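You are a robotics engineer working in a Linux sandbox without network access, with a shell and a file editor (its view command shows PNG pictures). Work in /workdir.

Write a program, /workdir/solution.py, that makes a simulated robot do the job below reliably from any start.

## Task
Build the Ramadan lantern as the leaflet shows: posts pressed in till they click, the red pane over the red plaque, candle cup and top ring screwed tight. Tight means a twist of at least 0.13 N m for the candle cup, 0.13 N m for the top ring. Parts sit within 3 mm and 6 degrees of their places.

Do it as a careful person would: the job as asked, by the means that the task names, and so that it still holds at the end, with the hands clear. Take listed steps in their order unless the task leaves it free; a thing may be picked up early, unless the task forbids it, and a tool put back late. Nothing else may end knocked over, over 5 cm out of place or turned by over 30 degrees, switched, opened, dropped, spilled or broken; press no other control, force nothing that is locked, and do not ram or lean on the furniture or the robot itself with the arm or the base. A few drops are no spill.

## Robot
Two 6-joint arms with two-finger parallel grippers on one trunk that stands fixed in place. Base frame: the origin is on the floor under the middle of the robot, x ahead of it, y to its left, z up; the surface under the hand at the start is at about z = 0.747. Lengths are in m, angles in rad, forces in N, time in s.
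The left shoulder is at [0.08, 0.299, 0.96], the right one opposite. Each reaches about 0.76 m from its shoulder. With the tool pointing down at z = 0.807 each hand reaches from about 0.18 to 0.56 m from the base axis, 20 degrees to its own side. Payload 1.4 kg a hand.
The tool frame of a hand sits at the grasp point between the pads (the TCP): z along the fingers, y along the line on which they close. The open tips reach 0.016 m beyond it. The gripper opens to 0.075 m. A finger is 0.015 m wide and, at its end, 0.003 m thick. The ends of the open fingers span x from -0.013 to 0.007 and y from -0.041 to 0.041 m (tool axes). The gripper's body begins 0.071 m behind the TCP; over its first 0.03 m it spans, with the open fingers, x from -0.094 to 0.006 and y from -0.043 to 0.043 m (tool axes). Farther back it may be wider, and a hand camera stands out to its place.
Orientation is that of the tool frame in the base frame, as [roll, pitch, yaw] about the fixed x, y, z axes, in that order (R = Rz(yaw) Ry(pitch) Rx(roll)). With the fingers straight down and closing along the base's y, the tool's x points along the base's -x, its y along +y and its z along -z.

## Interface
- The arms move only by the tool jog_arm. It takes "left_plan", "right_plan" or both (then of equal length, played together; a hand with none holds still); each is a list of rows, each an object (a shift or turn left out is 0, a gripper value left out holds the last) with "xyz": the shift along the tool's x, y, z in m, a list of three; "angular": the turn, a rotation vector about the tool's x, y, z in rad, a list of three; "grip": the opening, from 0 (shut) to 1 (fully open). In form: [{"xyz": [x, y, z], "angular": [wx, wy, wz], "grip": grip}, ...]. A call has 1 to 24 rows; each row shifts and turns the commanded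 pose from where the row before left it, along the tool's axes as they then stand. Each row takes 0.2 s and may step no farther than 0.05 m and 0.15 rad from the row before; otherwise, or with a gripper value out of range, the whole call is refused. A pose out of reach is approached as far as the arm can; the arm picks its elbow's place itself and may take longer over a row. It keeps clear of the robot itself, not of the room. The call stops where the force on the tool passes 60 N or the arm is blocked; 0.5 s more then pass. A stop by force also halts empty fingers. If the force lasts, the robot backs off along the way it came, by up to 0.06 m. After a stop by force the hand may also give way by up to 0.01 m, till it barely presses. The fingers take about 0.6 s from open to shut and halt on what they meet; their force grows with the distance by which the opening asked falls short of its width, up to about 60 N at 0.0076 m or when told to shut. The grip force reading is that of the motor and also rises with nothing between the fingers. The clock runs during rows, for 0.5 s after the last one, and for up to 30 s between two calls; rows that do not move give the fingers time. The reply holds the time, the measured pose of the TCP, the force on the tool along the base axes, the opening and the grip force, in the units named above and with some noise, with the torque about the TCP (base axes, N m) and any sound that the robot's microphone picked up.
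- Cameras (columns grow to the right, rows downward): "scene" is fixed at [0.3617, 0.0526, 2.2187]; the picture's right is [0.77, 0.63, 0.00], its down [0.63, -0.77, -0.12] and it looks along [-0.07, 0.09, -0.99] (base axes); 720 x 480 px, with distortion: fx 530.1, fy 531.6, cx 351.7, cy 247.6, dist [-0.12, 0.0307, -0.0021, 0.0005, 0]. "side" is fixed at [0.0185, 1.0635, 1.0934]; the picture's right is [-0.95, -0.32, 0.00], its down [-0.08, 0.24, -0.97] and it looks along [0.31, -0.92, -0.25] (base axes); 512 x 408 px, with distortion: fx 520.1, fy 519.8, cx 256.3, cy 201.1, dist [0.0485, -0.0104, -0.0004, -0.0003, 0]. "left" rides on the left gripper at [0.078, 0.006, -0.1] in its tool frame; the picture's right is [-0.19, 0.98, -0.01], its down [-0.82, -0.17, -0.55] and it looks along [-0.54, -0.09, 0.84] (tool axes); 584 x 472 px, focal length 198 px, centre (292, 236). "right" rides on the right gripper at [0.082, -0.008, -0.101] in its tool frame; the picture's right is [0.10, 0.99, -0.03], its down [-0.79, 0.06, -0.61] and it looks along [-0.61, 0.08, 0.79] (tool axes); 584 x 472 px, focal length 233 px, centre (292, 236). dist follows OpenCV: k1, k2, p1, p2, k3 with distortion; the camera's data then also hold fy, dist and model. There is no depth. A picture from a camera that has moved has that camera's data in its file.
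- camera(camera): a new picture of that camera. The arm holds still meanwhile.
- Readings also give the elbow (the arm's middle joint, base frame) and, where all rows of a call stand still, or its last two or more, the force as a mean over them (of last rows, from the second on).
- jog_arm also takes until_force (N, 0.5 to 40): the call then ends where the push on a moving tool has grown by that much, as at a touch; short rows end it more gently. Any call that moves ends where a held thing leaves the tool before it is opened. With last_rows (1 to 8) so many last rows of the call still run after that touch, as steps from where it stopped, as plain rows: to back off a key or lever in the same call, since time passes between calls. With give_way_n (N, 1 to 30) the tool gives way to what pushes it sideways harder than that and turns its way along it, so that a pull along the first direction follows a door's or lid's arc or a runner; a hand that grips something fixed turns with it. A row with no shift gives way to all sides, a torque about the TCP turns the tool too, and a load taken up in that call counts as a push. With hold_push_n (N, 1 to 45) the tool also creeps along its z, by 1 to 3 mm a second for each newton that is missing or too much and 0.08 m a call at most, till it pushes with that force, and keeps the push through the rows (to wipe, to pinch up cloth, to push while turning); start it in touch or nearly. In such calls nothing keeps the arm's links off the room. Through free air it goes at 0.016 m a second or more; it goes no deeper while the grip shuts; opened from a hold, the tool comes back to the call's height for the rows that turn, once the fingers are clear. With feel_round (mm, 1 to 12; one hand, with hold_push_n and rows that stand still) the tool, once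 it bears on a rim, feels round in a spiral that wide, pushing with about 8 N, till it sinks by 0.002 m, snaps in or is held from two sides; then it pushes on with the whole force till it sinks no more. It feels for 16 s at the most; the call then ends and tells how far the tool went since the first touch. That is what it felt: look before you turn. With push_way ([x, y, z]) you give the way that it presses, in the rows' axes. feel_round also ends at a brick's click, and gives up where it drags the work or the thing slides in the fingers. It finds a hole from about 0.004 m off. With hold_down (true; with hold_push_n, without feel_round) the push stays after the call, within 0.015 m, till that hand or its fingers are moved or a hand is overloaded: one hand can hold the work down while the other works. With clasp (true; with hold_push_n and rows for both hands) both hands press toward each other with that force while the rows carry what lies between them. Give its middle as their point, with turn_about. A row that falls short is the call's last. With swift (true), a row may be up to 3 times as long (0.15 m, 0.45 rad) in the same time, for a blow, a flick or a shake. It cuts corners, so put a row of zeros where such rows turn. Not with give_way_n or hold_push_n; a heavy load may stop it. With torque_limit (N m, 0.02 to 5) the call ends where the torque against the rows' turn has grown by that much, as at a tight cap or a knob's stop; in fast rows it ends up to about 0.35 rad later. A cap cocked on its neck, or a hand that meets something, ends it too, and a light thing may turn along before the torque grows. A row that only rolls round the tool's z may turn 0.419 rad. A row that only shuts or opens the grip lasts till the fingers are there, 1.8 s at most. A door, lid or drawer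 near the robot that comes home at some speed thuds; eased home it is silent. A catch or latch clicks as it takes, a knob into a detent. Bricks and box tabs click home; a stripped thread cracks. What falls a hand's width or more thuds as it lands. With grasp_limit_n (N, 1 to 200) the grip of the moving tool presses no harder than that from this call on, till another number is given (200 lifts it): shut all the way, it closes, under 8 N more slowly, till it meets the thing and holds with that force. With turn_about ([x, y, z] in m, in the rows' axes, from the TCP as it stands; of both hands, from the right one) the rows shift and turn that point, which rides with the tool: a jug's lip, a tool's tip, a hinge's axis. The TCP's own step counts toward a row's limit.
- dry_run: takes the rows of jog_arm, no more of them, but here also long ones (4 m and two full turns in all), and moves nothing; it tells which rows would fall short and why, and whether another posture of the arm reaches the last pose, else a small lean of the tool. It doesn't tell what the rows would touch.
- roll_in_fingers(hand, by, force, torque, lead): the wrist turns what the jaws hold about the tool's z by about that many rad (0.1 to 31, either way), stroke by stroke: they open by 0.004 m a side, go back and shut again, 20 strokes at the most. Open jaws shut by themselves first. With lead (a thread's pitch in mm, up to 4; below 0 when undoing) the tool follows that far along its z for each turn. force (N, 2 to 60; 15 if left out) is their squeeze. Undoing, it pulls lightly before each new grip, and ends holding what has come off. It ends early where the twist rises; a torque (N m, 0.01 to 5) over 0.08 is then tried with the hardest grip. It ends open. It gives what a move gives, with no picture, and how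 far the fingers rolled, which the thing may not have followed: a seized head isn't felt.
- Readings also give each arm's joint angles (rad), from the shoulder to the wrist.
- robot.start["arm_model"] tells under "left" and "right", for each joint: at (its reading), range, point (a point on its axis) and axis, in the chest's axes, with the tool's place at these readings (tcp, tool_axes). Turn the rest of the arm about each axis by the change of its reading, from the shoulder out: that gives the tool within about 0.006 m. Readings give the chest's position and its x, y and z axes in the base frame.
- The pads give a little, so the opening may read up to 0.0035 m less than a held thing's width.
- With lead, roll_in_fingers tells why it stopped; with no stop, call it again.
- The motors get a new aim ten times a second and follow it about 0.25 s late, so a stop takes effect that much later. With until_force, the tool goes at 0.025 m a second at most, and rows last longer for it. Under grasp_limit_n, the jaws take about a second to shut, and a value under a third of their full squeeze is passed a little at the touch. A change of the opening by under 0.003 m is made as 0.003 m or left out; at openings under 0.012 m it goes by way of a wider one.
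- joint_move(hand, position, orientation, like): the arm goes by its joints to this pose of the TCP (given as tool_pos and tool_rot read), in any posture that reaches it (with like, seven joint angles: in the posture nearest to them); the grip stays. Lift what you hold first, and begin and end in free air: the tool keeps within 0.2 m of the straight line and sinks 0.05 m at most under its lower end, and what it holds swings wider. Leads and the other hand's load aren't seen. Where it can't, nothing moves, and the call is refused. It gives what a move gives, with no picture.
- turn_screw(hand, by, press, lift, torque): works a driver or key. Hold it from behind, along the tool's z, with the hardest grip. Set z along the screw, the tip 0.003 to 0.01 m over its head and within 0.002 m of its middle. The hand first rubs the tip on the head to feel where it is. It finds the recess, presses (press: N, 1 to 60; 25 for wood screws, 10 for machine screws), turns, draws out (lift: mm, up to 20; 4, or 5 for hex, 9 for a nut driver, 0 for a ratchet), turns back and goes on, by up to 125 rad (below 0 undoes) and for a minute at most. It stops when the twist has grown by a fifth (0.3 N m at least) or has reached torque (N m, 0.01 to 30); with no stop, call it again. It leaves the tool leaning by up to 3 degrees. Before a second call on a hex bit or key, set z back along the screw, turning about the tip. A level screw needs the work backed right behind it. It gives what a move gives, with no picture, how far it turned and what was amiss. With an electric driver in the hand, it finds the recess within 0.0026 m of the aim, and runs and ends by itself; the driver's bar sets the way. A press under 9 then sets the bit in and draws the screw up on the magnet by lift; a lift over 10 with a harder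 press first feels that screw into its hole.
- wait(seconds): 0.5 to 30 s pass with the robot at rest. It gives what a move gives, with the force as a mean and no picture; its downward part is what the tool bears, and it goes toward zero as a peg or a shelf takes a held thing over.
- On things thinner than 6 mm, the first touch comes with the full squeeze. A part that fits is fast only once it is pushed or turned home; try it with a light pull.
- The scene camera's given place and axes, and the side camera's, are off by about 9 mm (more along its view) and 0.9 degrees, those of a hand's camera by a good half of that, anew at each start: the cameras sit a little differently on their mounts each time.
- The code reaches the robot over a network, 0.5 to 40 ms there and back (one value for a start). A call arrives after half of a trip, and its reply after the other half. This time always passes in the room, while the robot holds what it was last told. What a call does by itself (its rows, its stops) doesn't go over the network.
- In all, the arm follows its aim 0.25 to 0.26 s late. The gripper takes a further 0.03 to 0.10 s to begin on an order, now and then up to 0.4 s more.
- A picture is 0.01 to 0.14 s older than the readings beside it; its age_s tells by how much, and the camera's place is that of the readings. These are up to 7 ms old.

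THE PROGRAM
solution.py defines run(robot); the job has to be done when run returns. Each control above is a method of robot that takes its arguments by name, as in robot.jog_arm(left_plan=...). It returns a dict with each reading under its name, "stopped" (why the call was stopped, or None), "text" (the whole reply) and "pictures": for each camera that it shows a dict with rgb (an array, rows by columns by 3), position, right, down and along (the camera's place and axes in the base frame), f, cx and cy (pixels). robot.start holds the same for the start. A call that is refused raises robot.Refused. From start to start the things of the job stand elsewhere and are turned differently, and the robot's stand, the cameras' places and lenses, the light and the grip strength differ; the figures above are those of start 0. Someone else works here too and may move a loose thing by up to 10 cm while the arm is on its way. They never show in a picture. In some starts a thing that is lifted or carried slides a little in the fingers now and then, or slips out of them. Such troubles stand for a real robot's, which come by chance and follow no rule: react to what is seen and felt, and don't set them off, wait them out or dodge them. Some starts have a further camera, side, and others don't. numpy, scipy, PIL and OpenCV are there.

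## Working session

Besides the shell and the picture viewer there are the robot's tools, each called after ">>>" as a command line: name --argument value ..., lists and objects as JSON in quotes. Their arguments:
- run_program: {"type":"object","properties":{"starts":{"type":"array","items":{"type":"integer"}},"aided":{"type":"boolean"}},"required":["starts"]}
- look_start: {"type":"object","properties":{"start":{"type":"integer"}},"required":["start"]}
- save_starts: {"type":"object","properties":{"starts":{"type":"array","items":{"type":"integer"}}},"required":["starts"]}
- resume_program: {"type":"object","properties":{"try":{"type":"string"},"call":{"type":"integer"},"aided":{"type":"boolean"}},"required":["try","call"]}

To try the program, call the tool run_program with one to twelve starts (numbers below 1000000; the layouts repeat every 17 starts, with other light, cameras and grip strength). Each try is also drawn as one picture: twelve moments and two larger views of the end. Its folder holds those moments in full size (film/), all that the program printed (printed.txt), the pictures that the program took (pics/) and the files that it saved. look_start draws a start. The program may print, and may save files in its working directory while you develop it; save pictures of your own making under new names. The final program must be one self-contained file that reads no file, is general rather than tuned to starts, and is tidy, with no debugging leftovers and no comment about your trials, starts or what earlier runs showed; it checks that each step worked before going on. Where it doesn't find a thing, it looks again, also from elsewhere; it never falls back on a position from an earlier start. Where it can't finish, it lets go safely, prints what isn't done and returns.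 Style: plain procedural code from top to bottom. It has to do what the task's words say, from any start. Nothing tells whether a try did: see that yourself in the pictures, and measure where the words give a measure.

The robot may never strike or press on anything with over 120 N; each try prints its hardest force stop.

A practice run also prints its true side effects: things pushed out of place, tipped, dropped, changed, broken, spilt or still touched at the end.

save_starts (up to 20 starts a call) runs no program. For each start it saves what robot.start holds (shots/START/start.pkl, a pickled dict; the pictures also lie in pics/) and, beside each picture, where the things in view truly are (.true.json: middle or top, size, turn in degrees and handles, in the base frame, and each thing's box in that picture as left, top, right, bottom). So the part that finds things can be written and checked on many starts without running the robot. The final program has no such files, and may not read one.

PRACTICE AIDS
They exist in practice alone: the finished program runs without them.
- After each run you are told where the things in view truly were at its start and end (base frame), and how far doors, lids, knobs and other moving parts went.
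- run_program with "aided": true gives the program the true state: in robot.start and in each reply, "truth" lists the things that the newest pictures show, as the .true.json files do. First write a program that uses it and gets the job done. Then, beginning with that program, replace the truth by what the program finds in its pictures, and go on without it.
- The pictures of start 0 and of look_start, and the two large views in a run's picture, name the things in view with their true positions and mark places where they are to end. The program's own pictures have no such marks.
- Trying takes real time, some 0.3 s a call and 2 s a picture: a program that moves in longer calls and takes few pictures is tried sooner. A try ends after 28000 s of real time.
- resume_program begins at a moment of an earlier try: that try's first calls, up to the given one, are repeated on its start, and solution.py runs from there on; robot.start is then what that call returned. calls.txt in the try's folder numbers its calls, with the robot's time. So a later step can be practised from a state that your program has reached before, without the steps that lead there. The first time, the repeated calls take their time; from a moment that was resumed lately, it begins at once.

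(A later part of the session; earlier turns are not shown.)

View /workdir/runs/030_start21/film.png

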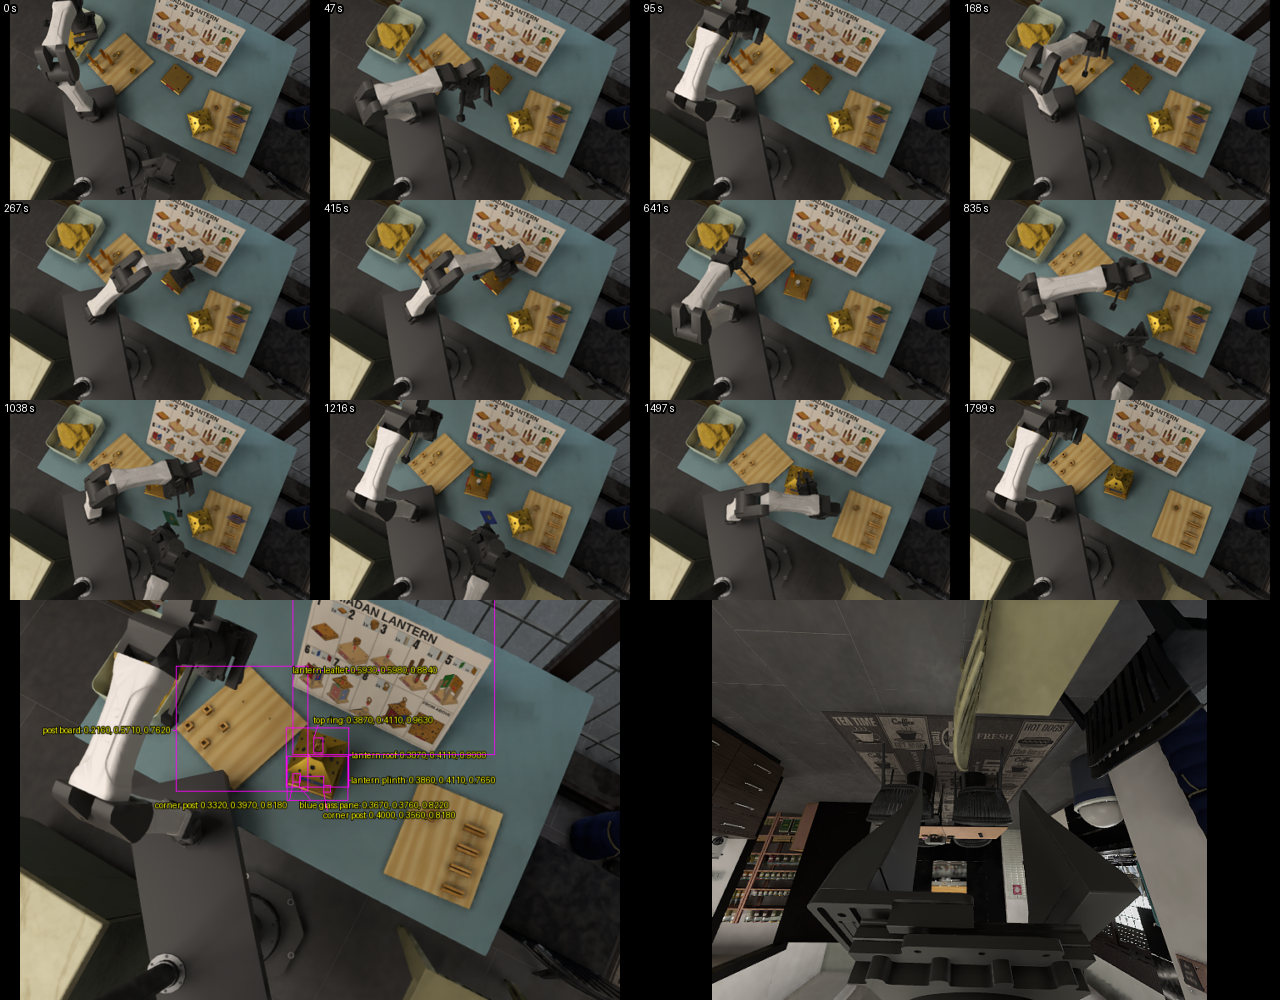

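```bash
cd /workdir; wc -l src/*.py; cat src/a_*.py src/b_*.py
```

```text
   182 src/a_geometry.py
   185 src/b_shapes.py
   121 src/c_calibration.py
   155 src/d_views.py
   386 src/e_finding.py
   330 src/f_planning.py
   194 src/g_motion.py
   524 src/h_steps.py
  2077 total
"""Builds the Ramadan lantern with two arms.

The arms first calibrate themselves from their own pictures. Every part is then found by its colour and shape,
looked at again just before it is taken, and measured in the hand by both cameras before it is put in.
"""
from functools import cache
from itertools import islice, permutations, product, zip_longest

import cv2
import numpy as np
from scipy.ndimage import maximum_filter1d
from scipy.spatial import ConvexHull
from scipy.spatial.transform import Rotation

# ---------------------------------------------------------------- geometry

MM = 0.001
UP = np.array([0.0, 0.0, 1.0])
QUARTER = np.pi / 2


def rx(a):
    c, s = np.cos(a), np.sin(a)
    return np.array([[1, 0, 0], [0, c, -s], [0, s, c]])


def ry(a):
    c, s = np.cos(a), np.sin(a)
    return np.array([[c, 0, s], [0, 1, 0], [-s, 0, c]])


def rz(a):
    c, s = np.cos(a), np.sin(a)
    return np.array([[c, -s, 0], [s, c, 0], [0, 0, 1]])


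def pose(R=np.eye(3), p=(0, 0, 0)):
    T = np.eye(4)
    T[:3, :3], T[:3, 3] = R, p
    return T


def shift(x, y, z):
    return pose(p=(x, y, z))


def raised(T, height):
    return shift(0, 0, height) @ T


def inv(T):
    return pose(T[:3, :3].T, -T[:3, :3].T @ T[:3, 3])


def apply(T, points):
    return np.asarray(points) @ T[:3, :3].T + T[:3, 3]


def rotvec(R):
    return Rotation.from_matrix(R).as_rotvec()


def rotmat(v):
    return cv2.Rodrigues(np.asarray(v, float))[0]


def nudge(x):
    """The pose given by a shift and a rotation vector."""
    return pose(rotmat(x[3:6]), x[:3])


def about(point, R):
    """The motion that turns everything by R about a point."""
    return pose(R, point - R @ point)


def norm(v):
    return np.linalg.norm(v, axis=-1)


def unit(v):
    return v / (norm(v)[..., None] + 1e-12)


def wrap(angle, period=2 * np.pi):
    return (angle + period / 2) % period - period / 2


def bearing(v):
    return np.arctan2(v[1], v[0])


def line(A, B, step=0.02, turn=0.1):
    """Poses on the straight way from A to B, without A."""
    v, d = rotvec(A[:3, :3].T @ B[:3, :3]), B[:3, 3] - A[:3, 3]
    n = int(max(1, np.ceil(norm(d) / step), np.ceil(norm(v) / turn)))
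    return [pose(A[:3, :3] @ rotmat(v * k / n), A[:3, 3] + d * k / n) for k in range(1, n + 1)]


# ---------------------------------------------------------------- the arms' kinematics

HANDS = ('left', 'right')
OTHER = {'left': 'right', 'right': 'left'}
FOOT = {'left': np.array([0.06, 0.3, 0.96]), 'right': np.array([0.06, -0.3, 0.96])}
WRIST = np.array([-0.044, 0.0, -0.1663])
TOOL_AXES = ry(QUARTER).round()
UPPER_ARM, FOREARM, FOREARM_BEND = 0.264, np.hypot(0.245, 0.06), np.arctan2(0.06, 0.245)
Q_LOW = np.array([-2.58, -1.536, 0.035, -1.536, -1.536, -2.059])
Q_HIGH = np.array([2.58, 2.059, 3.054, 1.536, 1.536, 2.059])
LINK_MASS = np.array([0, 1.2, 0.9, 0.45, 0.35, 0.65])

ARM = {}      # per hand: calibration, commanded pose, what it holds
WORLD = {}    # the robot, its last reply, the table, the parts' scale
THINGS = {}   # per name: kind, colour and pose of everything found so far


def skeleton(q):
    """Places and axes of the six joints, seen from the arm's foot, and the tool's axes."""
    R = rz(q[0])
    shoulder, hinge = R[:, 0] * 0.02, R[:, 1]
    R = R @ ry(q[1])
    elbow = shoulder + R[:, 2] * UPPER_ARM
    R = R @ ry(q[2] - QUARTER)
    knuckle = elbow + R @ [0.245, 0, 0.06]
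    R = R @ ry(q[3])
    wrist = knuckle + R[:, 0] * 0.074
    tool = R @ rz(q[4]) @ rx(q[5]) @ TOOL_AXES
    places = np.array([shoulder, shoulder, elbow, knuckle, wrist, wrist])
    return places, np.array([UP, hinge, hinge, hinge, R[:, 2], tool[:, 2]]), tool


def forward(hand, q):
    places, _, R = skeleton(q)
    return pose(R, FOOT[hand] + places[5] - R @ WRIST)


def inverse(hand, T):
    """Joint angles for a tool pose, whatever their limits; None beyond the arm's length."""
    w = apply(T, WRIST) - FOOT[hand]
    M = rz(-bearing(w)) @ T[:3, :3] @ TOOL_AXES.T
    pitch = np.arctan2(-M[2, 0], M[0, 0])
    out, up = np.hypot(w[0], w[1]) - 0.02 - 0.074 * np.cos(pitch), w[2] + 0.074 * np.sin(pitch)
    c = (out ** 2 + up ** 2 - UPPER_ARM ** 2 - FOREARM ** 2) / (2 * UPPER_ARM * FOREARM)
    if abs(c) > 1:
        return None
    lean = np.arctan2(out, up) - np.arctan2(FOREARM * np.sqrt(1 - c * c), UPPER_ARM + FOREARM * c)
    elbow = np.arccos(c) + FOREARM_BEND
    return np.array([bearing(w), lean, elbow, pitch - lean - elbow + QUARTER,
                     np.arcsin(np.clip(M[1, 0], -1, 1)), np.arctan2(-M[1, 2], M[1, 1])])


def own_weight(q):
    """The torque that the arm's weight puts on each joint."""
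    places, axes, _ = skeleton(q)
    middles = np.vstack([(places[:4] + places[1:5]) / 2, places[5] + 0.02 * axes[5], places[5] + 0.08 * axes[5]])
    beyond = np.triu(np.ones((6, 6))) * LINK_MASS
    levers = beyond @ middles - beyond.sum(1)[:, None] * places
    return 9.81 * (levers[:, 0] * axes[:, 1] - levers[:, 1] * axes[:, 0])


def true_pose(hand, q, arm):
    """Where the tool really is when the motors read q."""
    return arm['base'] @ forward(hand, q + arm['offset'] + arm['flex'] * own_weight(q))


def joints_for(hand, T, margin=0.03):
    """The motor angles that really bring the tool to T; None where it is out of reach."""
    arm = ARM[hand]
    q = inverse(hand, inv(arm['base']) @ T)
    if q is None:
        return None
    q = q - arm['offset']
    q = q - arm['flex'] * own_weight(q - arm['flex'] * own_weight(q))
    within = np.all(q > Q_LOW + margin) and np.all(q < Q_HIGH - margin) and q[2] > FOREARM_BEND + 0.2 + margin
    return q if within else None


def pointing(heading, tilt=0.0, roll=0.0):
    """Tool axes: fingers down, leaning by tilt toward the heading, then rolled."""
    return rz(heading) @ ry(QUARTER - tilt) @ rx(roll) @ TOOL_AXES


# ---------------------------------------------------------------- shapes
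# Parts are given in mm, upright, from the middle of their foot. A solid is the convex hull of some corners.

FACES = 14
PLINTH_TOP, SOCKET, STUD = 20.0, 42.0, 10.0
PEG, POST_TOP, POST_HALF = 12.0, 121.0, 8.0
PANE_HALF, PANE_TOP = 37.25, 108.0
CUP_FLOOR, CUP_TOP, CANDLE_TOP = 16.0, 32.0, 58.0
SKIRT, EAVE, RIDGE, DOME_TOP = 8.0, 11.5, 47.0, 77.5
LOOP_MIDDLE, LOOP, WIRE = 29.5, 14.0, 2.8
BOARD = 12.0
PAGE_HALF, PAGE_HEIGHT, PAGE_LEAN = 210.0, 300.0, np.radians(30)

# Round pieces as (bottom, top, bottom radius, top radius); square ones likewise with half their width.
ROUND = {'plinth': [(PLINTH_TOP, PLINTH_TOP + STUD, 3, 3)],
         'cup': [(0, 14, 9, 9), (14, CUP_TOP, 16, 16)],
         'candle': [(0, CANDLE_TOP, 11, 11)],
         'roof': [(RIDGE, 52, 15.7, 15.7), (52, 54.5, 15.7, 21.2), (54.5, 67, 21.2, 21.2), (67, DOME_TOP, 21.2, 11.2),
                  (DOME_TOP, DOME_TOP + STUD, 3, 3)],
         'ring': [(0, 11, 10.8, 10.8), (11, 15.5, 10.8, 6)]}
SQUARE = {'plinth': [(0, 2, 66, 66), (2, 8, 66, 60), (8, PLINTH_TOP, 60, 60)],
          'post': [(0, PEG, 4.5, 4.5), (PEG, POST_TOP, POST_HALF, POST_HALF)],
          'roof': [(0, SKIRT, 53, 53), (SKIRT, EAVE, 60, 60), (EAVE, RIDGE, 60, 17)]}
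SYMMETRY = {'plinth': 4, 'cup': 0, 'candle': 0, 'post': 4, 'pane': 2, 'roof': 4, 'ring': 2}
SHAPES = {}


def rectangle(x0, x1, y0, y1, z):
    return np.array([(x0, y0, z), (x1, y0, z), (x1, y1, z), (x0, y1, z)], float)


def square(half, z):
    return rectangle(-half, half, -half, half, z)


def block(x0, x1, y0, y1, z0, z1):
    return np.vstack([rectangle(x0, x1, y0, y1, z0), rectangle(x0, x1, y0, y1, z1)])


def circle(radius, z, count=12):
    a = np.arange(count) * 2 * np.pi / count
    return np.c_[radius * np.cos(a), radius * np.sin(a), np.full(count, z)]


def faces_of(corners):
    planes = np.unique(ConvexHull(corners).equations.round(6) + 0.0, axis=0)
    return planes[np.arange(FACES) % len(planes)]


def skin_of(solids, spacing):
    """Points all over some solids."""
    points = [np.vstack(solids)]
    for corners in solids:
        a, b = np.triu_indices(len(corners), 1)
        between = np.linspace(corners[a], corners[b], int(np.ptp(corners, axis=0).max() / spacing) + 3).reshape(-1, 3)
        points.append(between[distance(between, faces_of(corners)[None]) > -0.5 * MM])
    points = np.vstack(points)
    return points[np.unique((points / spacing).round(), axis=0, return_index=True)[1]]


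def edge(a, b, spacing):
    """Marks along a straight edge: each is a point and the edge's direction."""
    a, b = np.asarray(a, float), np.asarray(b, float)
    count = max(2, round(norm(b - a) / spacing))
    return np.c_[np.linspace(a, b, count + 2)[1:-1], np.tile(unit(b - a), (count, 1))]


def rim(corners, spacing):
    return np.vstack([edge(a, b, spacing) for a, b in zip(corners, np.roll(corners, -1, 0))])


def ribs(lower, upper, spacing):
    return np.vstack([edge(a, b, spacing) for a, b in zip(lower, upper)])


def hoop(radius, z, count=20):
    points = circle(radius, z, count)
    return np.c_[points, unit(np.cross(UP, points))]


def roof_stars():
    """Marks on the dark stars of the roof's four slopes."""
    star = circle(1, 0, 16) * np.tile([[1], [0.575]], (8, 1))
    marks = np.vstack([rim(radius * star + [x, y, 0], 9)[::3]
                       for x, y, radius in ((0, 31.7, 8.5), (-28.2, 12.4, 5.3), (28.2, 12.4, 5.3))])
    marks = marks.reshape(-1, 2, 3) @ rx(np.arctan2(RIDGE - EAVE, 43)).T + [[0, -60, EAVE], [0, 0, 0]]
    return np.vstack([(marks @ rz(k * QUARTER).T).reshape(-1, 6) for k in range(4)])


def make_shapes(scale):
    """Fills SHAPES with each kind's solids, skin and fixed edges, in metres."""
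    solids = {kind: [np.vstack([circle(a, z0), circle(b, z1)]) for z0, z1, a, b in ROUND.get(kind, [])]
              + [np.vstack([square(a, z0), square(b, z1)]) for z0, z1, a, b in SQUARE.get(kind, [])]
              for kind in SYMMETRY}
    pane = block(-PANE_HALF, PANE_HALF, -1.5, 1.5, 0, PANE_TOP)
    page = rectangle(-PAGE_HALF, PAGE_HALF, 0, PAGE_HEIGHT, 0) @ rx(QUARTER - PAGE_LEAN).T
    ruled = np.array([[(x, 7, 0), (x, 269, 0)] for x in (-120.3, -40.1, 40.1, 120.3)]
                     + [[(-200, y, 0), (200, y, 0)] for y in (138, 269)]) @ rx(QUARTER - PAGE_LEAN).T
    solids['pane'] = [pane]
    solids['leaflet'] = [np.vstack([page, page[:2] + [0, 195, 0]])]
    solids['ring'] += [block(LOOP - WIRE, LOOP + WIRE - 1, 1 - WIRE, WIRE - 1, -6, 6) @ ry(k * np.pi / 4).T
                       + LOOP_MIDDLE * UP for k in range(8)]
    edges = {'plinth': [rim(square(60, PLINTH_TOP), 7), rim(square(60, 8), 20), rim(square(66, 2), 14)]
             + [rim(square(4.9, PLINTH_TOP) + corner, 3) for corner in square(SOCKET, 0)],
             'cup': [hoop(16, CUP_TOP, 28), hoop(12.5, CUP_TOP), hoop(16, 14), hoop(9, 0)],
             'candle': [hoop(11, CANDLE_TOP), hoop(11, 0)],
             'post': [ribs(rectangle(-x, x, -y, y, PEG), rectangle(-x, x, -y, y, POST_TOP - 6), spacing)
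                      for x, y, spacing in ((POST_HALF, POST_HALF, 6), (POST_HALF, 2, 14), (2, POST_HALF, 14))]
             + [rim(square(POST_HALF, PEG), 4), rim(square(4, POST_TOP), 4), rim(square(3.5, 0), 3),
                ribs(square(4.5, 1), square(4.5, PEG), 3)] + [rim(square(7, POST_TOP), 2)[k::7] for k in (0, 6)],
             'pane': [ribs(pane[:4], pane[4:], 6), rim(pane[:4], 7), rim(pane[4:], 5)],
             'roof': [rim(square(60, SKIRT), 8), rim(square(60, EAVE), 8), rim(square(53, 0), 10), roof_stars(),
                      ribs(square(60, EAVE), square(17, RIDGE), 6), hoop(21.2, 67), hoop(11.2, DOME_TOP, 12)],
             'ring': [hoop(10.8, 0), hoop(10.8, 11)],
             'leaflet': [rim(page, 12)] + [edge(a, b, 25) for a, b in ruled]}
    for kind in solids:
        size = MM if kind == 'leaflet' else scale * MM
        scaled = [corners * size for corners in solids[kind]]
        SHAPES[kind] = {'faces': np.array([faces_of(corners) for corners in scaled]),
                        'skin': skin_of(scaled, 0.002 + np.ptp(np.vstack(scaled), axis=0).max() / 12),
                        'edges': np.vstack(edges[kind]) * np.repeat([size, 1], 3)}
    WORLD['mm'] = scale * MM


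def outline(kind, eye):
    """A part's edges and the flanks of its round pieces, as seen from a point in the part's own frame."""
    mm, marks = WORLD['mm'], [np.zeros((0, 6))]
    eye = eye / mm
    for z0, z1, a, b in ROUND.get(kind, []):
        facing = (a + (b - a) * (eye[2] - z0) / (z1 - z0)) / (norm(eye[:2]) + 1e-9)
        if abs(facing) < 1:
            for side in (-1, 1):
                out = rz(bearing(eye) + side * np.arccos(facing))[:, 0]
                marks.append(edge(a * out + z0 * UP, b * out + z1 * UP, 3))
    if kind == 'ring':
        core = hoop(LOOP, 0, 24).reshape(-1, 2, 3) @ rx(QUARTER).T
        points, along = core[:, 0] + LOOP_MIDDLE * UP, core[:, 1]
        marks += [np.c_[points + side * unit(np.cross(along, eye - points)), along] for side in (-WIRE, WIRE)]
    return np.vstack([SHAPES[kind]['edges'], np.vstack(marks) * np.repeat([mm, 1], 3)])


def gripper(hand, width):
    """The shape of a hand in its tool frame: two solids for each finger, then rail, motor and camera."""
    key = (hand, round(width / (2 * MM)))
    if key not in SHAPES:
        solids, half = [], key[1]
        for side in (-1, 1):
            cuts = [rectangle(back, 6.5, side * half, side * (half + thick), z)
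                    for z, back, thick in ((15.5, -4, 2.5), (-25, -46, 13), (-59, -92, 28))]
            solids += [np.vstack(cuts[:2]), np.vstack(cuts[1:])]
        camera = apply(ARM[hand]['bracket'], block(-14, 14, -14, 14, -32, -2) * MM) / MM
        solids += [block(-94, 7, -48, 48, -86, -59), block(-92, -60, -17, 17, -115, -86),
                   np.vstack([circle(30, -86), circle(30, -200)]) + [-44, 0, 0], camera,
                   np.vstack([camera[:4], block(-20, -15, -5, 5, -122, -112)[::2]])]
        solids = [corners * MM for corners in solids]
        fingers, body = skin_of(solids[0:3:2], 0.007), skin_of(solids[1:2] + solids[3:], 0.016)
        SHAPES[key] = {'solids': solids, 'faces': np.array([faces_of(corners) for corners in solids]),
                       'fingers': fingers, 'body': body, 'skin': np.vstack([fingers, body])}
    return SHAPES[key]


def placed(faces, T):
    return faces @ inv(T)


def distance(points, faces):
    """About how far each point lies outside the nearest of some solids."""
    heights = faces[..., :3].reshape(-1, 3) @ np.transpose(points) + faces[..., 3].reshape(-1, 1)
    return heights.reshape(len(faces), FACES, len(points)).max(1).min(0, initial=1.0)


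def hidden(points, eye, faces, graze=0.4 * MM):
    """Which points lie behind one of some solids."""
    at_eye = (faces[..., :3] @ eye + faces[..., 3] + graze)[..., None]
    at_point = faces[..., :3] @ points.T + faces[..., 3:] + graze
    crossing = at_eye / (at_eye - at_point + 1e-12)
    enters = np.where(at_eye > 0, np.where(at_point > 0, 2, crossing), 0).max(1)
    leaves = np.where((at_eye <= 0) & (at_point > 0), crossing, 1).min(1)
    return (enters < leaves).any(0)


def solids_of(things):
    return np.vstack([np.zeros((0, FACES, 4))] + [placed(SHAPES[t['kind']]['faces'], t['T']) for t in things])
```

```bash
cd /workdir; cat src/c_*.py src/d_*.py
```

```text
# ---------------------------------------------------------------- calibration of both arms from their pictures

CENTRE = np.array([291.5, 235.5])
SIZE = np.array([584, 472])
USUAL_FLEX = np.array([0, 0.0008, 0.0015, 0.006, 0.02, 0])
# How far each may be off: joint offsets, joint flex, camera mount (shift, turn), foot of the arm (shift, turn).
ARM_SPREAD = np.r_[[0.04] * 6, 1e-8, 0.0005, 0.001, 0.004, 0.012, 1e-8, np.repeat([0.006, 0.008, 0.015, 0.01], 3)]


def arm_from(x, hand):
    return {'offset': x[:6], 'flex': USUAL_FLEX + x[6:12], 'mount': ARM[hand]['bracket'] @ nudge(x[12:18]),
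            'base': shift(*FOOT[hand]) @ nudge(x[18:24]) @ shift(*-FOOT[hand])}


def lens_poses(views, x):
    arms = {hand: arm_from(part, hand) for hand, part in zip(HANDS, x.reshape(2, -1))}
    return np.array([true_pose(v['hand'], v['q'], arms[v['hand']]) @ arms[v['hand']]['mount'] for v in views])


def features(view):
    sift = cv2.SIFT_create(nfeatures=900, contrastThreshold=0.015, enable_precise_upscale=True)
    keys, looks = sift.detectAndCompute(cv2.cvtColor(view['rgb'], cv2.COLOR_RGB2GRAY), beside_gripper(view, 25))
    if len(keys) < 2:
        return np.zeros((2, 2)), np.zeros((2, 128), np.float32)
    return (np.array([k.pt for k in keys]) - CENTRE) / view['f'], np.sqrt(looks / looks.sum(1, keepdims=True))


def matches(one, other, found, found_other):
    """Pairs of features in two views that look alike and agree with one motion of the camera."""
    likeness = found[1] @ found_other[1].T
    rows, best = np.arange(len(likeness)), likeness.argmax(1)
    first = likeness[rows, best]
    likeness[rows, best] = 0
    pairs = np.c_[rows, best][1 - first < 0.6 * (1 - likeness.max(1))]
    a, b = found[0][pairs[:, 0]], found_other[0][pairs[:, 1]]
    plane = unit(np.cross(rays(one, a * one['f'] + CENTRE), one['T'][:3, 3] - other['T'][:3, 3]))
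    likely = (np.abs((plane * rays(other, b * other['f'] + CENTRE)).sum(1)) < 0.25) & (norm(a - b) > 0.02)
    if likely.sum() < 14:
        return []
    _, agree = cv2.findEssentialMat(a[likely], b[likely], np.eye(3), cv2.RANSAC, 0.99, 0.9 / one['f'], 100)
    return [] if agree is None or agree.sum() < 12 else pairs[likely][agree.ravel() > 0]


def sightings(views):
    """For the features seen in three views or more: the view, the feature's number and its place in the view."""
    found, parent, tracks = [features(view) for view in views], {}, {}

    def root(key):
        while parent.setdefault(key, key) != key:
            key = parent[key]
        return key

    for i, one in enumerate(views):
        for j, other in enumerate(views[:i]):
            if norm(apply(one['T'], 0.3 * UP) - apply(other['T'], 0.3 * UP)) < 0.55:
                for a, b in matches(one, other, found[i], found[j]):
                    parent[root((i, a))] = root((j, b))
    for key in list(parent):
        tracks.setdefault(root(key), []).append(key)
    tracks = [t for t in tracks.values() if 3 <= len(t) == len({i for i, _ in t})]
    table = np.array([(i, n, *found[i][0][a]) for n, track in enumerate(tracks) for i, a in track])
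    return table[:, 0].astype(int), table[:, 1].astype(int), table[:, 2:]


def bundle_adjust(views, x):
    """Fits both arms' errors, a little slack for each view, and the features' places to the sightings."""
    seen_in, point, seen_at = sightings(views)
    spread = np.r_[ARM_SPREAD[:18], [1e-8] * 6, ARM_SPREAD]
    prior = (0.3 / np.r_[spread, np.tile(np.repeat([0.0003, 0.001], 3), len(views))]) ** 2
    f = np.array([view['f'] for view in views])[seen_in, None]
    count, size, slack = point.max() + 1, 6 * len(views), np.zeros((len(views), 6))
    first = np.unique(point, return_index=True)[1]
    C = lens_poses(views, x)[seen_in[first]]
    middle = C[:, :3, 3].mean(0)
    way = unit(np.einsum('nij,nj->ni', C[:, :3, :3], np.c_[seen_at[first], np.ones(count)]))
    X = np.c_[C[:, :3, 3] - middle + way * 0.3 / np.maximum(-way[:, 2:], 0.3), np.ones(count)]
    for turn in range(24):
        X, C = unit(X), lens_poses(views, x)
        if turn % 8 == 0:
            moved = [np.linalg.inv(C) @ lens_poses(views, x + 1e-5 * e) for e in np.eye(len(x))]
            chain = np.column_stack([np.c_[D[:, :3, 3], rotvec(D[:, :3, :3])].ravel() / 1e-5 for D in moved])
            chain = np.c_[chain, np.eye(size)]
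        P = np.array([inv(c @ nudge(s)) @ shift(*middle) for c, s in zip(C, slack)])[seen_in, :3]
        Y = np.einsum('nij,nj->ni', P, X[point])
        depth = np.maximum(Y[:, 2:], 0.02)
        miss = (Y[:, :2] / depth - seen_at) * f
        weight = (Y[:, 2:] > 0.02) / np.hypot(1, norm(miss)[:, None] / max(0.4, 60 * 0.7 ** turn))
        by_ray = np.concatenate([np.tile(np.eye(2), (len(Y), 1, 1)), -(Y[:, :2] / depth)[..., None]], 2)
        by_ray *= (f * weight / depth)[..., None]
        by_point = by_ray @ P
        by_view = np.concatenate([-by_ray * X[point, 3, None, None], np.cross(by_ray, Y[:, None])], 2)
        stiff, pull = X[:, :, None] * X[:, None] * 1e6 + np.eye(4) * 30, np.zeros((count, 4))
        np.add.at(stiff, point, by_point.transpose(0, 2, 1) @ by_point)
        np.add.at(pull, point, np.einsum('nij,ni->nj', by_point, miss * weight))
        soft = np.linalg.cholesky(np.linalg.inv(stiff))
        coupling = np.zeros((len(views), 6, count, 4))
        coupling[seen_in, :, point] = by_view.transpose(0, 2, 1) @ by_point @ soft[point]
        coupling, pull = coupling.reshape(size, -1), np.einsum('pij,pi->pj', soft, pull).ravel()
        if turn >= 3:
            H, g = np.zeros((len(views), 6, len(views), 6)), np.zeros((len(views), 6))
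            np.add.at(H, (seen_in, slice(None), seen_in), by_view.transpose(0, 2, 1) @ by_view)
            np.add.at(g, seen_in, np.einsum('nij,ni->nj', by_view, miss * weight))
            H = chain.T @ (H.reshape(size, size) - coupling @ coupling.T) @ chain + np.diag(prior)
            step = -np.linalg.solve(H, chain.T @ (g.ravel() - coupling @ pull) + prior * np.r_[x, slack.ravel()])
            x, slack = x + step[:len(x)], slack + step[len(x):].reshape(-1, 6)
            pull = pull + (chain @ step) @ coupling
        X = X - np.einsum('pij,pj->pi', soft, pull.reshape(-1, 4))
    sure = (np.bincount(point[norm(miss) < 0.8], minlength=count) >= 3) & (X[:, 3] > 0.3)
    note('bundle', len(views), 'points', count, 'median', np.median(norm(miss)), 'slack', slack.std(0) * 1000)  # DEV
    return x, X[sure, :3] / X[sure, 3:] + middle


def calibrate(views):
    """Calibrates both arms, places the views anew and returns the features' places."""
    WORLD['errors'], points = bundle_adjust(views, WORLD['errors'])
    for hand, x in zip(HANDS, WORLD['errors'].reshape(2, -1)):
        ARM[hand].update(arm_from(x, hand))
    place_views(views)
    return points


# ---------------------------------------------------------------- views

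def project(view, points):
    Y = (np.asarray(points) - view['T'][:3, 3]) @ view['T'][:3, :3]
    return Y[..., :2] / np.maximum(Y[..., 2:], 1e-4) * view['f'] + CENTRE


def rays(view, pixels):
    return unit(np.c_[(pixels - CENTRE) / view['f'], np.ones(len(pixels))] @ view['T'][:3, :3].T)


def sample(picture, pixels, way=cv2.INTER_CUBIC):
    return cv2.remap(picture, np.clip(pixels, -9, 999).astype(np.float32), None, way)


def place_views(views):
    for view in views:
        arm = ARM[view['hand']]
        view['T'] = true_pose(view['hand'], view['q'], arm) @ arm['mount']
        view['hands'] = arm_solids(OTHER[view['hand']], *view['other'])


def beside_gripper(view, margin):
    """A mask of the pixels that the camera's own hand leaves free."""
    mask = np.ones(SIZE[::-1], np.uint8)
    lens = {'T': ARM[view['hand']]['mount'], 'f': view['f']}
    for corners in gripper(view['hand'], view['width'])['solids'][:7]:
        hull = cv2.convexHull(project(lens, np.maximum(corners, [-1, -1, -0.13])).round().astype(np.int32))
        cv2.fillConvexPoly(mask, hull, 0)
        cv2.polylines(mask, [hull], True, 0, 2 * margin)
    return mask


def in_frame(pixels, margin):
    return np.all((pixels > margin) & (pixels < SIZE - 1 - margin), axis=-1)


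def in_the_way(view, others):
    """The solids that may hide something in a view: both hands, the furniture and the other things."""
    hand = placed(gripper(view['hand'], view['width'])['faces'], view['T'] @ inv(ARM[view['hand']]['mount']))
    return np.vstack([np.vstack([hand[:7], view['hands']]) - [0, 0, 0, 1.5 * MM],
                      WORLD['furniture'] + [0, 0, 0, 4 * MM], solids_of(others)])


def share_seen(view, points, others):
    seen = in_frame(project(view, points), 6)
    return (seen & ~hidden(points, view['T'][:3, 3], in_the_way(view, others))).mean() if seen.any() else 0.0


def skin(thing):
    return apply(thing['T'], SHAPES[thing['kind']]['skin'])


def middle(thing):
    own = SHAPES[thing['kind']]['skin']
    return apply(thing['T'], (own.min(0) + own.max(0)) / 2)


def all_but(*things):
    return [thing for thing in THINGS.values() if not any(thing is other for other in things)]


def best_views(thing, views, count):
    points, others = skin(thing)[::4], all_but(thing)
    worth = np.array([share_seen(view, points, others) / norm(view['T'][:3, 3] - middle(thing)) for view in views])
    return [views[i] for i in np.argsort(-worth)[:count] if worth[i] > 0.25 * worth.max()]


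# ---------------------------------------------------------------- fitting shapes to edges

def edges_near(view, things, reach, blockers):
    """Looks across each visible mark for an edge: the marks' places, their offsets in pixels, the edges'
    strength, and how the offsets change with the marks' places and with a shift of the picture."""
    eye, marks = view['T'][:3, 3], []
    for thing in things:
        own = outline(thing['kind'], apply(inv(thing['T']), eye))
        marks.append(np.c_[apply(thing['T'], own[:, :3]), own[:, 3:] @ thing['T'][:3, :3].T])
    marks = np.vstack(marks)
    marks = marks[in_frame(project(view, marks[:, :3]), reach + 3) & ~hidden(marks[:, :3], eye, solids_of(things))]
    marks = marks[~hidden(marks[:, :3], eye, blockers)]
    if len(marks) < 4:
        return None
    points, pixels = marks[:, :3], project(view, marks[:, :3])
    along = unit(project(view, points + 1e-4 * marks[:, 3:]) - pixels)
    across, steps = along[:, ::-1] * [-1, 1], np.arange(-reach - 1, reach + 1.01, 0.5)
    light = np.array([sample(view['rgb'], (pixels + k * along)[:, None] + steps[:, None] * across[:, None]) + 4.0
                      for k in (-1, 0, 1)]) ** 2.2
    rows = 7.3 * light / light.mean((0, 2), keepdims=True) ** 0.773
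    profile = rows.mean(0)
    slope = norm(profile[:, 2:] - profile[:, :-2])
    clean = slope[:, 1:-1] - norm(rows[2] - rows[0])[:, 2:-2] / 2
    peak = (slope[:, 1:-1] >= slope[:, :-2]) & (slope[:, 1:-1] > slope[:, 2:])
    i, k = np.arange(len(points)), (peak * np.clip(clean, 0, 25) * np.exp(-0.7 * (steps[2:-2] / reach) ** 2)).argmax(1)
    a, b, c = slope[i, k], slope[i, k + 1], slope[i, k + 2]
    offset = steps[k + 2] + 0.25 * np.clip((a - c) / np.minimum(a - 2 * b + c, -1e-6), -1, 1)
    by_place = np.c_[across * view['f'], -(across * (pixels - CENTRE)).sum(1)] @ view['T'][:3, :3].T
    by_place /= ((points - eye) @ view['T'][:3, 2])[:, None]
    return points, offset, peak[i, k] * np.clip((clean[i, k] - 2.5) / 8, 0, 1), by_place, across


def fit(things, views, spread, reaches=(3, 2, 1.5), frame=None, growth=1e-6):
    """Moves some things together till their edges meet those in the views. The spread tells how far they may
    shift (mm) and turn (degrees) along the frame's axes. Returns the share of their edges that was met, and
    how much larger than their shapes they seem."""
    frame = pose(p=middle(things[0])) if frame is None else frame
    spread = np.r_[np.multiply(spread, np.repeat([MM, np.pi / 180], 3)), growth, [v['slack'] for v in views for _ in 'xy']]
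    views, blockers = [dict(view) for view in views], [in_the_way(view, all_but(*things)) for view in views]
    moved, size = np.zeros(len(spread)), len(spread)
    for reach in reaches:
        J, offsets, weights = [np.zeros((0, size))], [], []
        for n, view in enumerate(views):
            seen = edges_near(view, things, reach, blockers[n])
            if seen:
                points, offset, strength, by_place, across = seen
                arm, by_place = apply(inv(frame), points), by_place @ frame[:3, :3]
                J.append(np.zeros((len(points), size)))
                J[-1][:, :7] = np.c_[by_place, np.cross(arm, by_place), (arm * by_place).sum(1)]
                J[-1][:, 7 + 2 * n:9 + 2 * n] = across
                offsets.extend(offset)
                weights.extend(strength)
        J, offsets, weights, step = np.vstack(J), np.array(offsets), np.array(weights), np.zeros(size)
        for scale in reach * np.array([1, 0.6, 0.4, 0.3, 0.3]):
            trust = weights / (1 + ((offsets - J @ step) / (1.5 * scale)) ** 2) ** 2 / 0.6 ** 2
            step = np.linalg.solve((J.T * trust) @ J + np.diag(spread ** -2.0),
                                   J.T @ (trust * offsets) - moved / spread ** 2)
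        moved += step * (np.arange(size) != 6)
        for view, (x, y) in zip(views, step[7:].reshape(-1, 2)):
            view['T'] = view['T'] @ pose(rotmat([y / view['f'], -x / view['f'], 0]))
        for thing in things:
            thing['T'] = frame @ nudge(step) @ inv(frame) @ thing['T']
        frame = frame @ shift(*step[:3])
    return (weights * (np.abs(offsets - J @ step) < 0.7)).sum() / (len(weights) + 10), step[6]


def move_to(things, T):
    """Moves some things together, so that the first gets a pose."""
    motion = T @ inv(things[0]['T'])
    for thing in things:
        thing['T'] = motion @ thing['T']
        thing['T'][:3, :3] = rotmat(rotvec(thing['T'][:3, :3]))


def fit_from(starts, things, views, spread, reaches=(6, 4, 3, 2, 1.5), frame=None, enough=2.0):
    """Fits some things from several poses of the first in turn, till the best fit is good enough, and keeps that."""
    best = (-1, None)
    for tries, T in enumerate(starts):
        move_to(things, T)
        best = max(best, (fit(things, views, spread, reaches, frame)[0], things[0]['T']), key=lambda pair: pair[0])
        if best[0] > enough - 0.012 * min(tries, 10):
            break
    move_to(things, best[1])
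    WORLD['fits'] = tries  # DEV
    return best[0]
```

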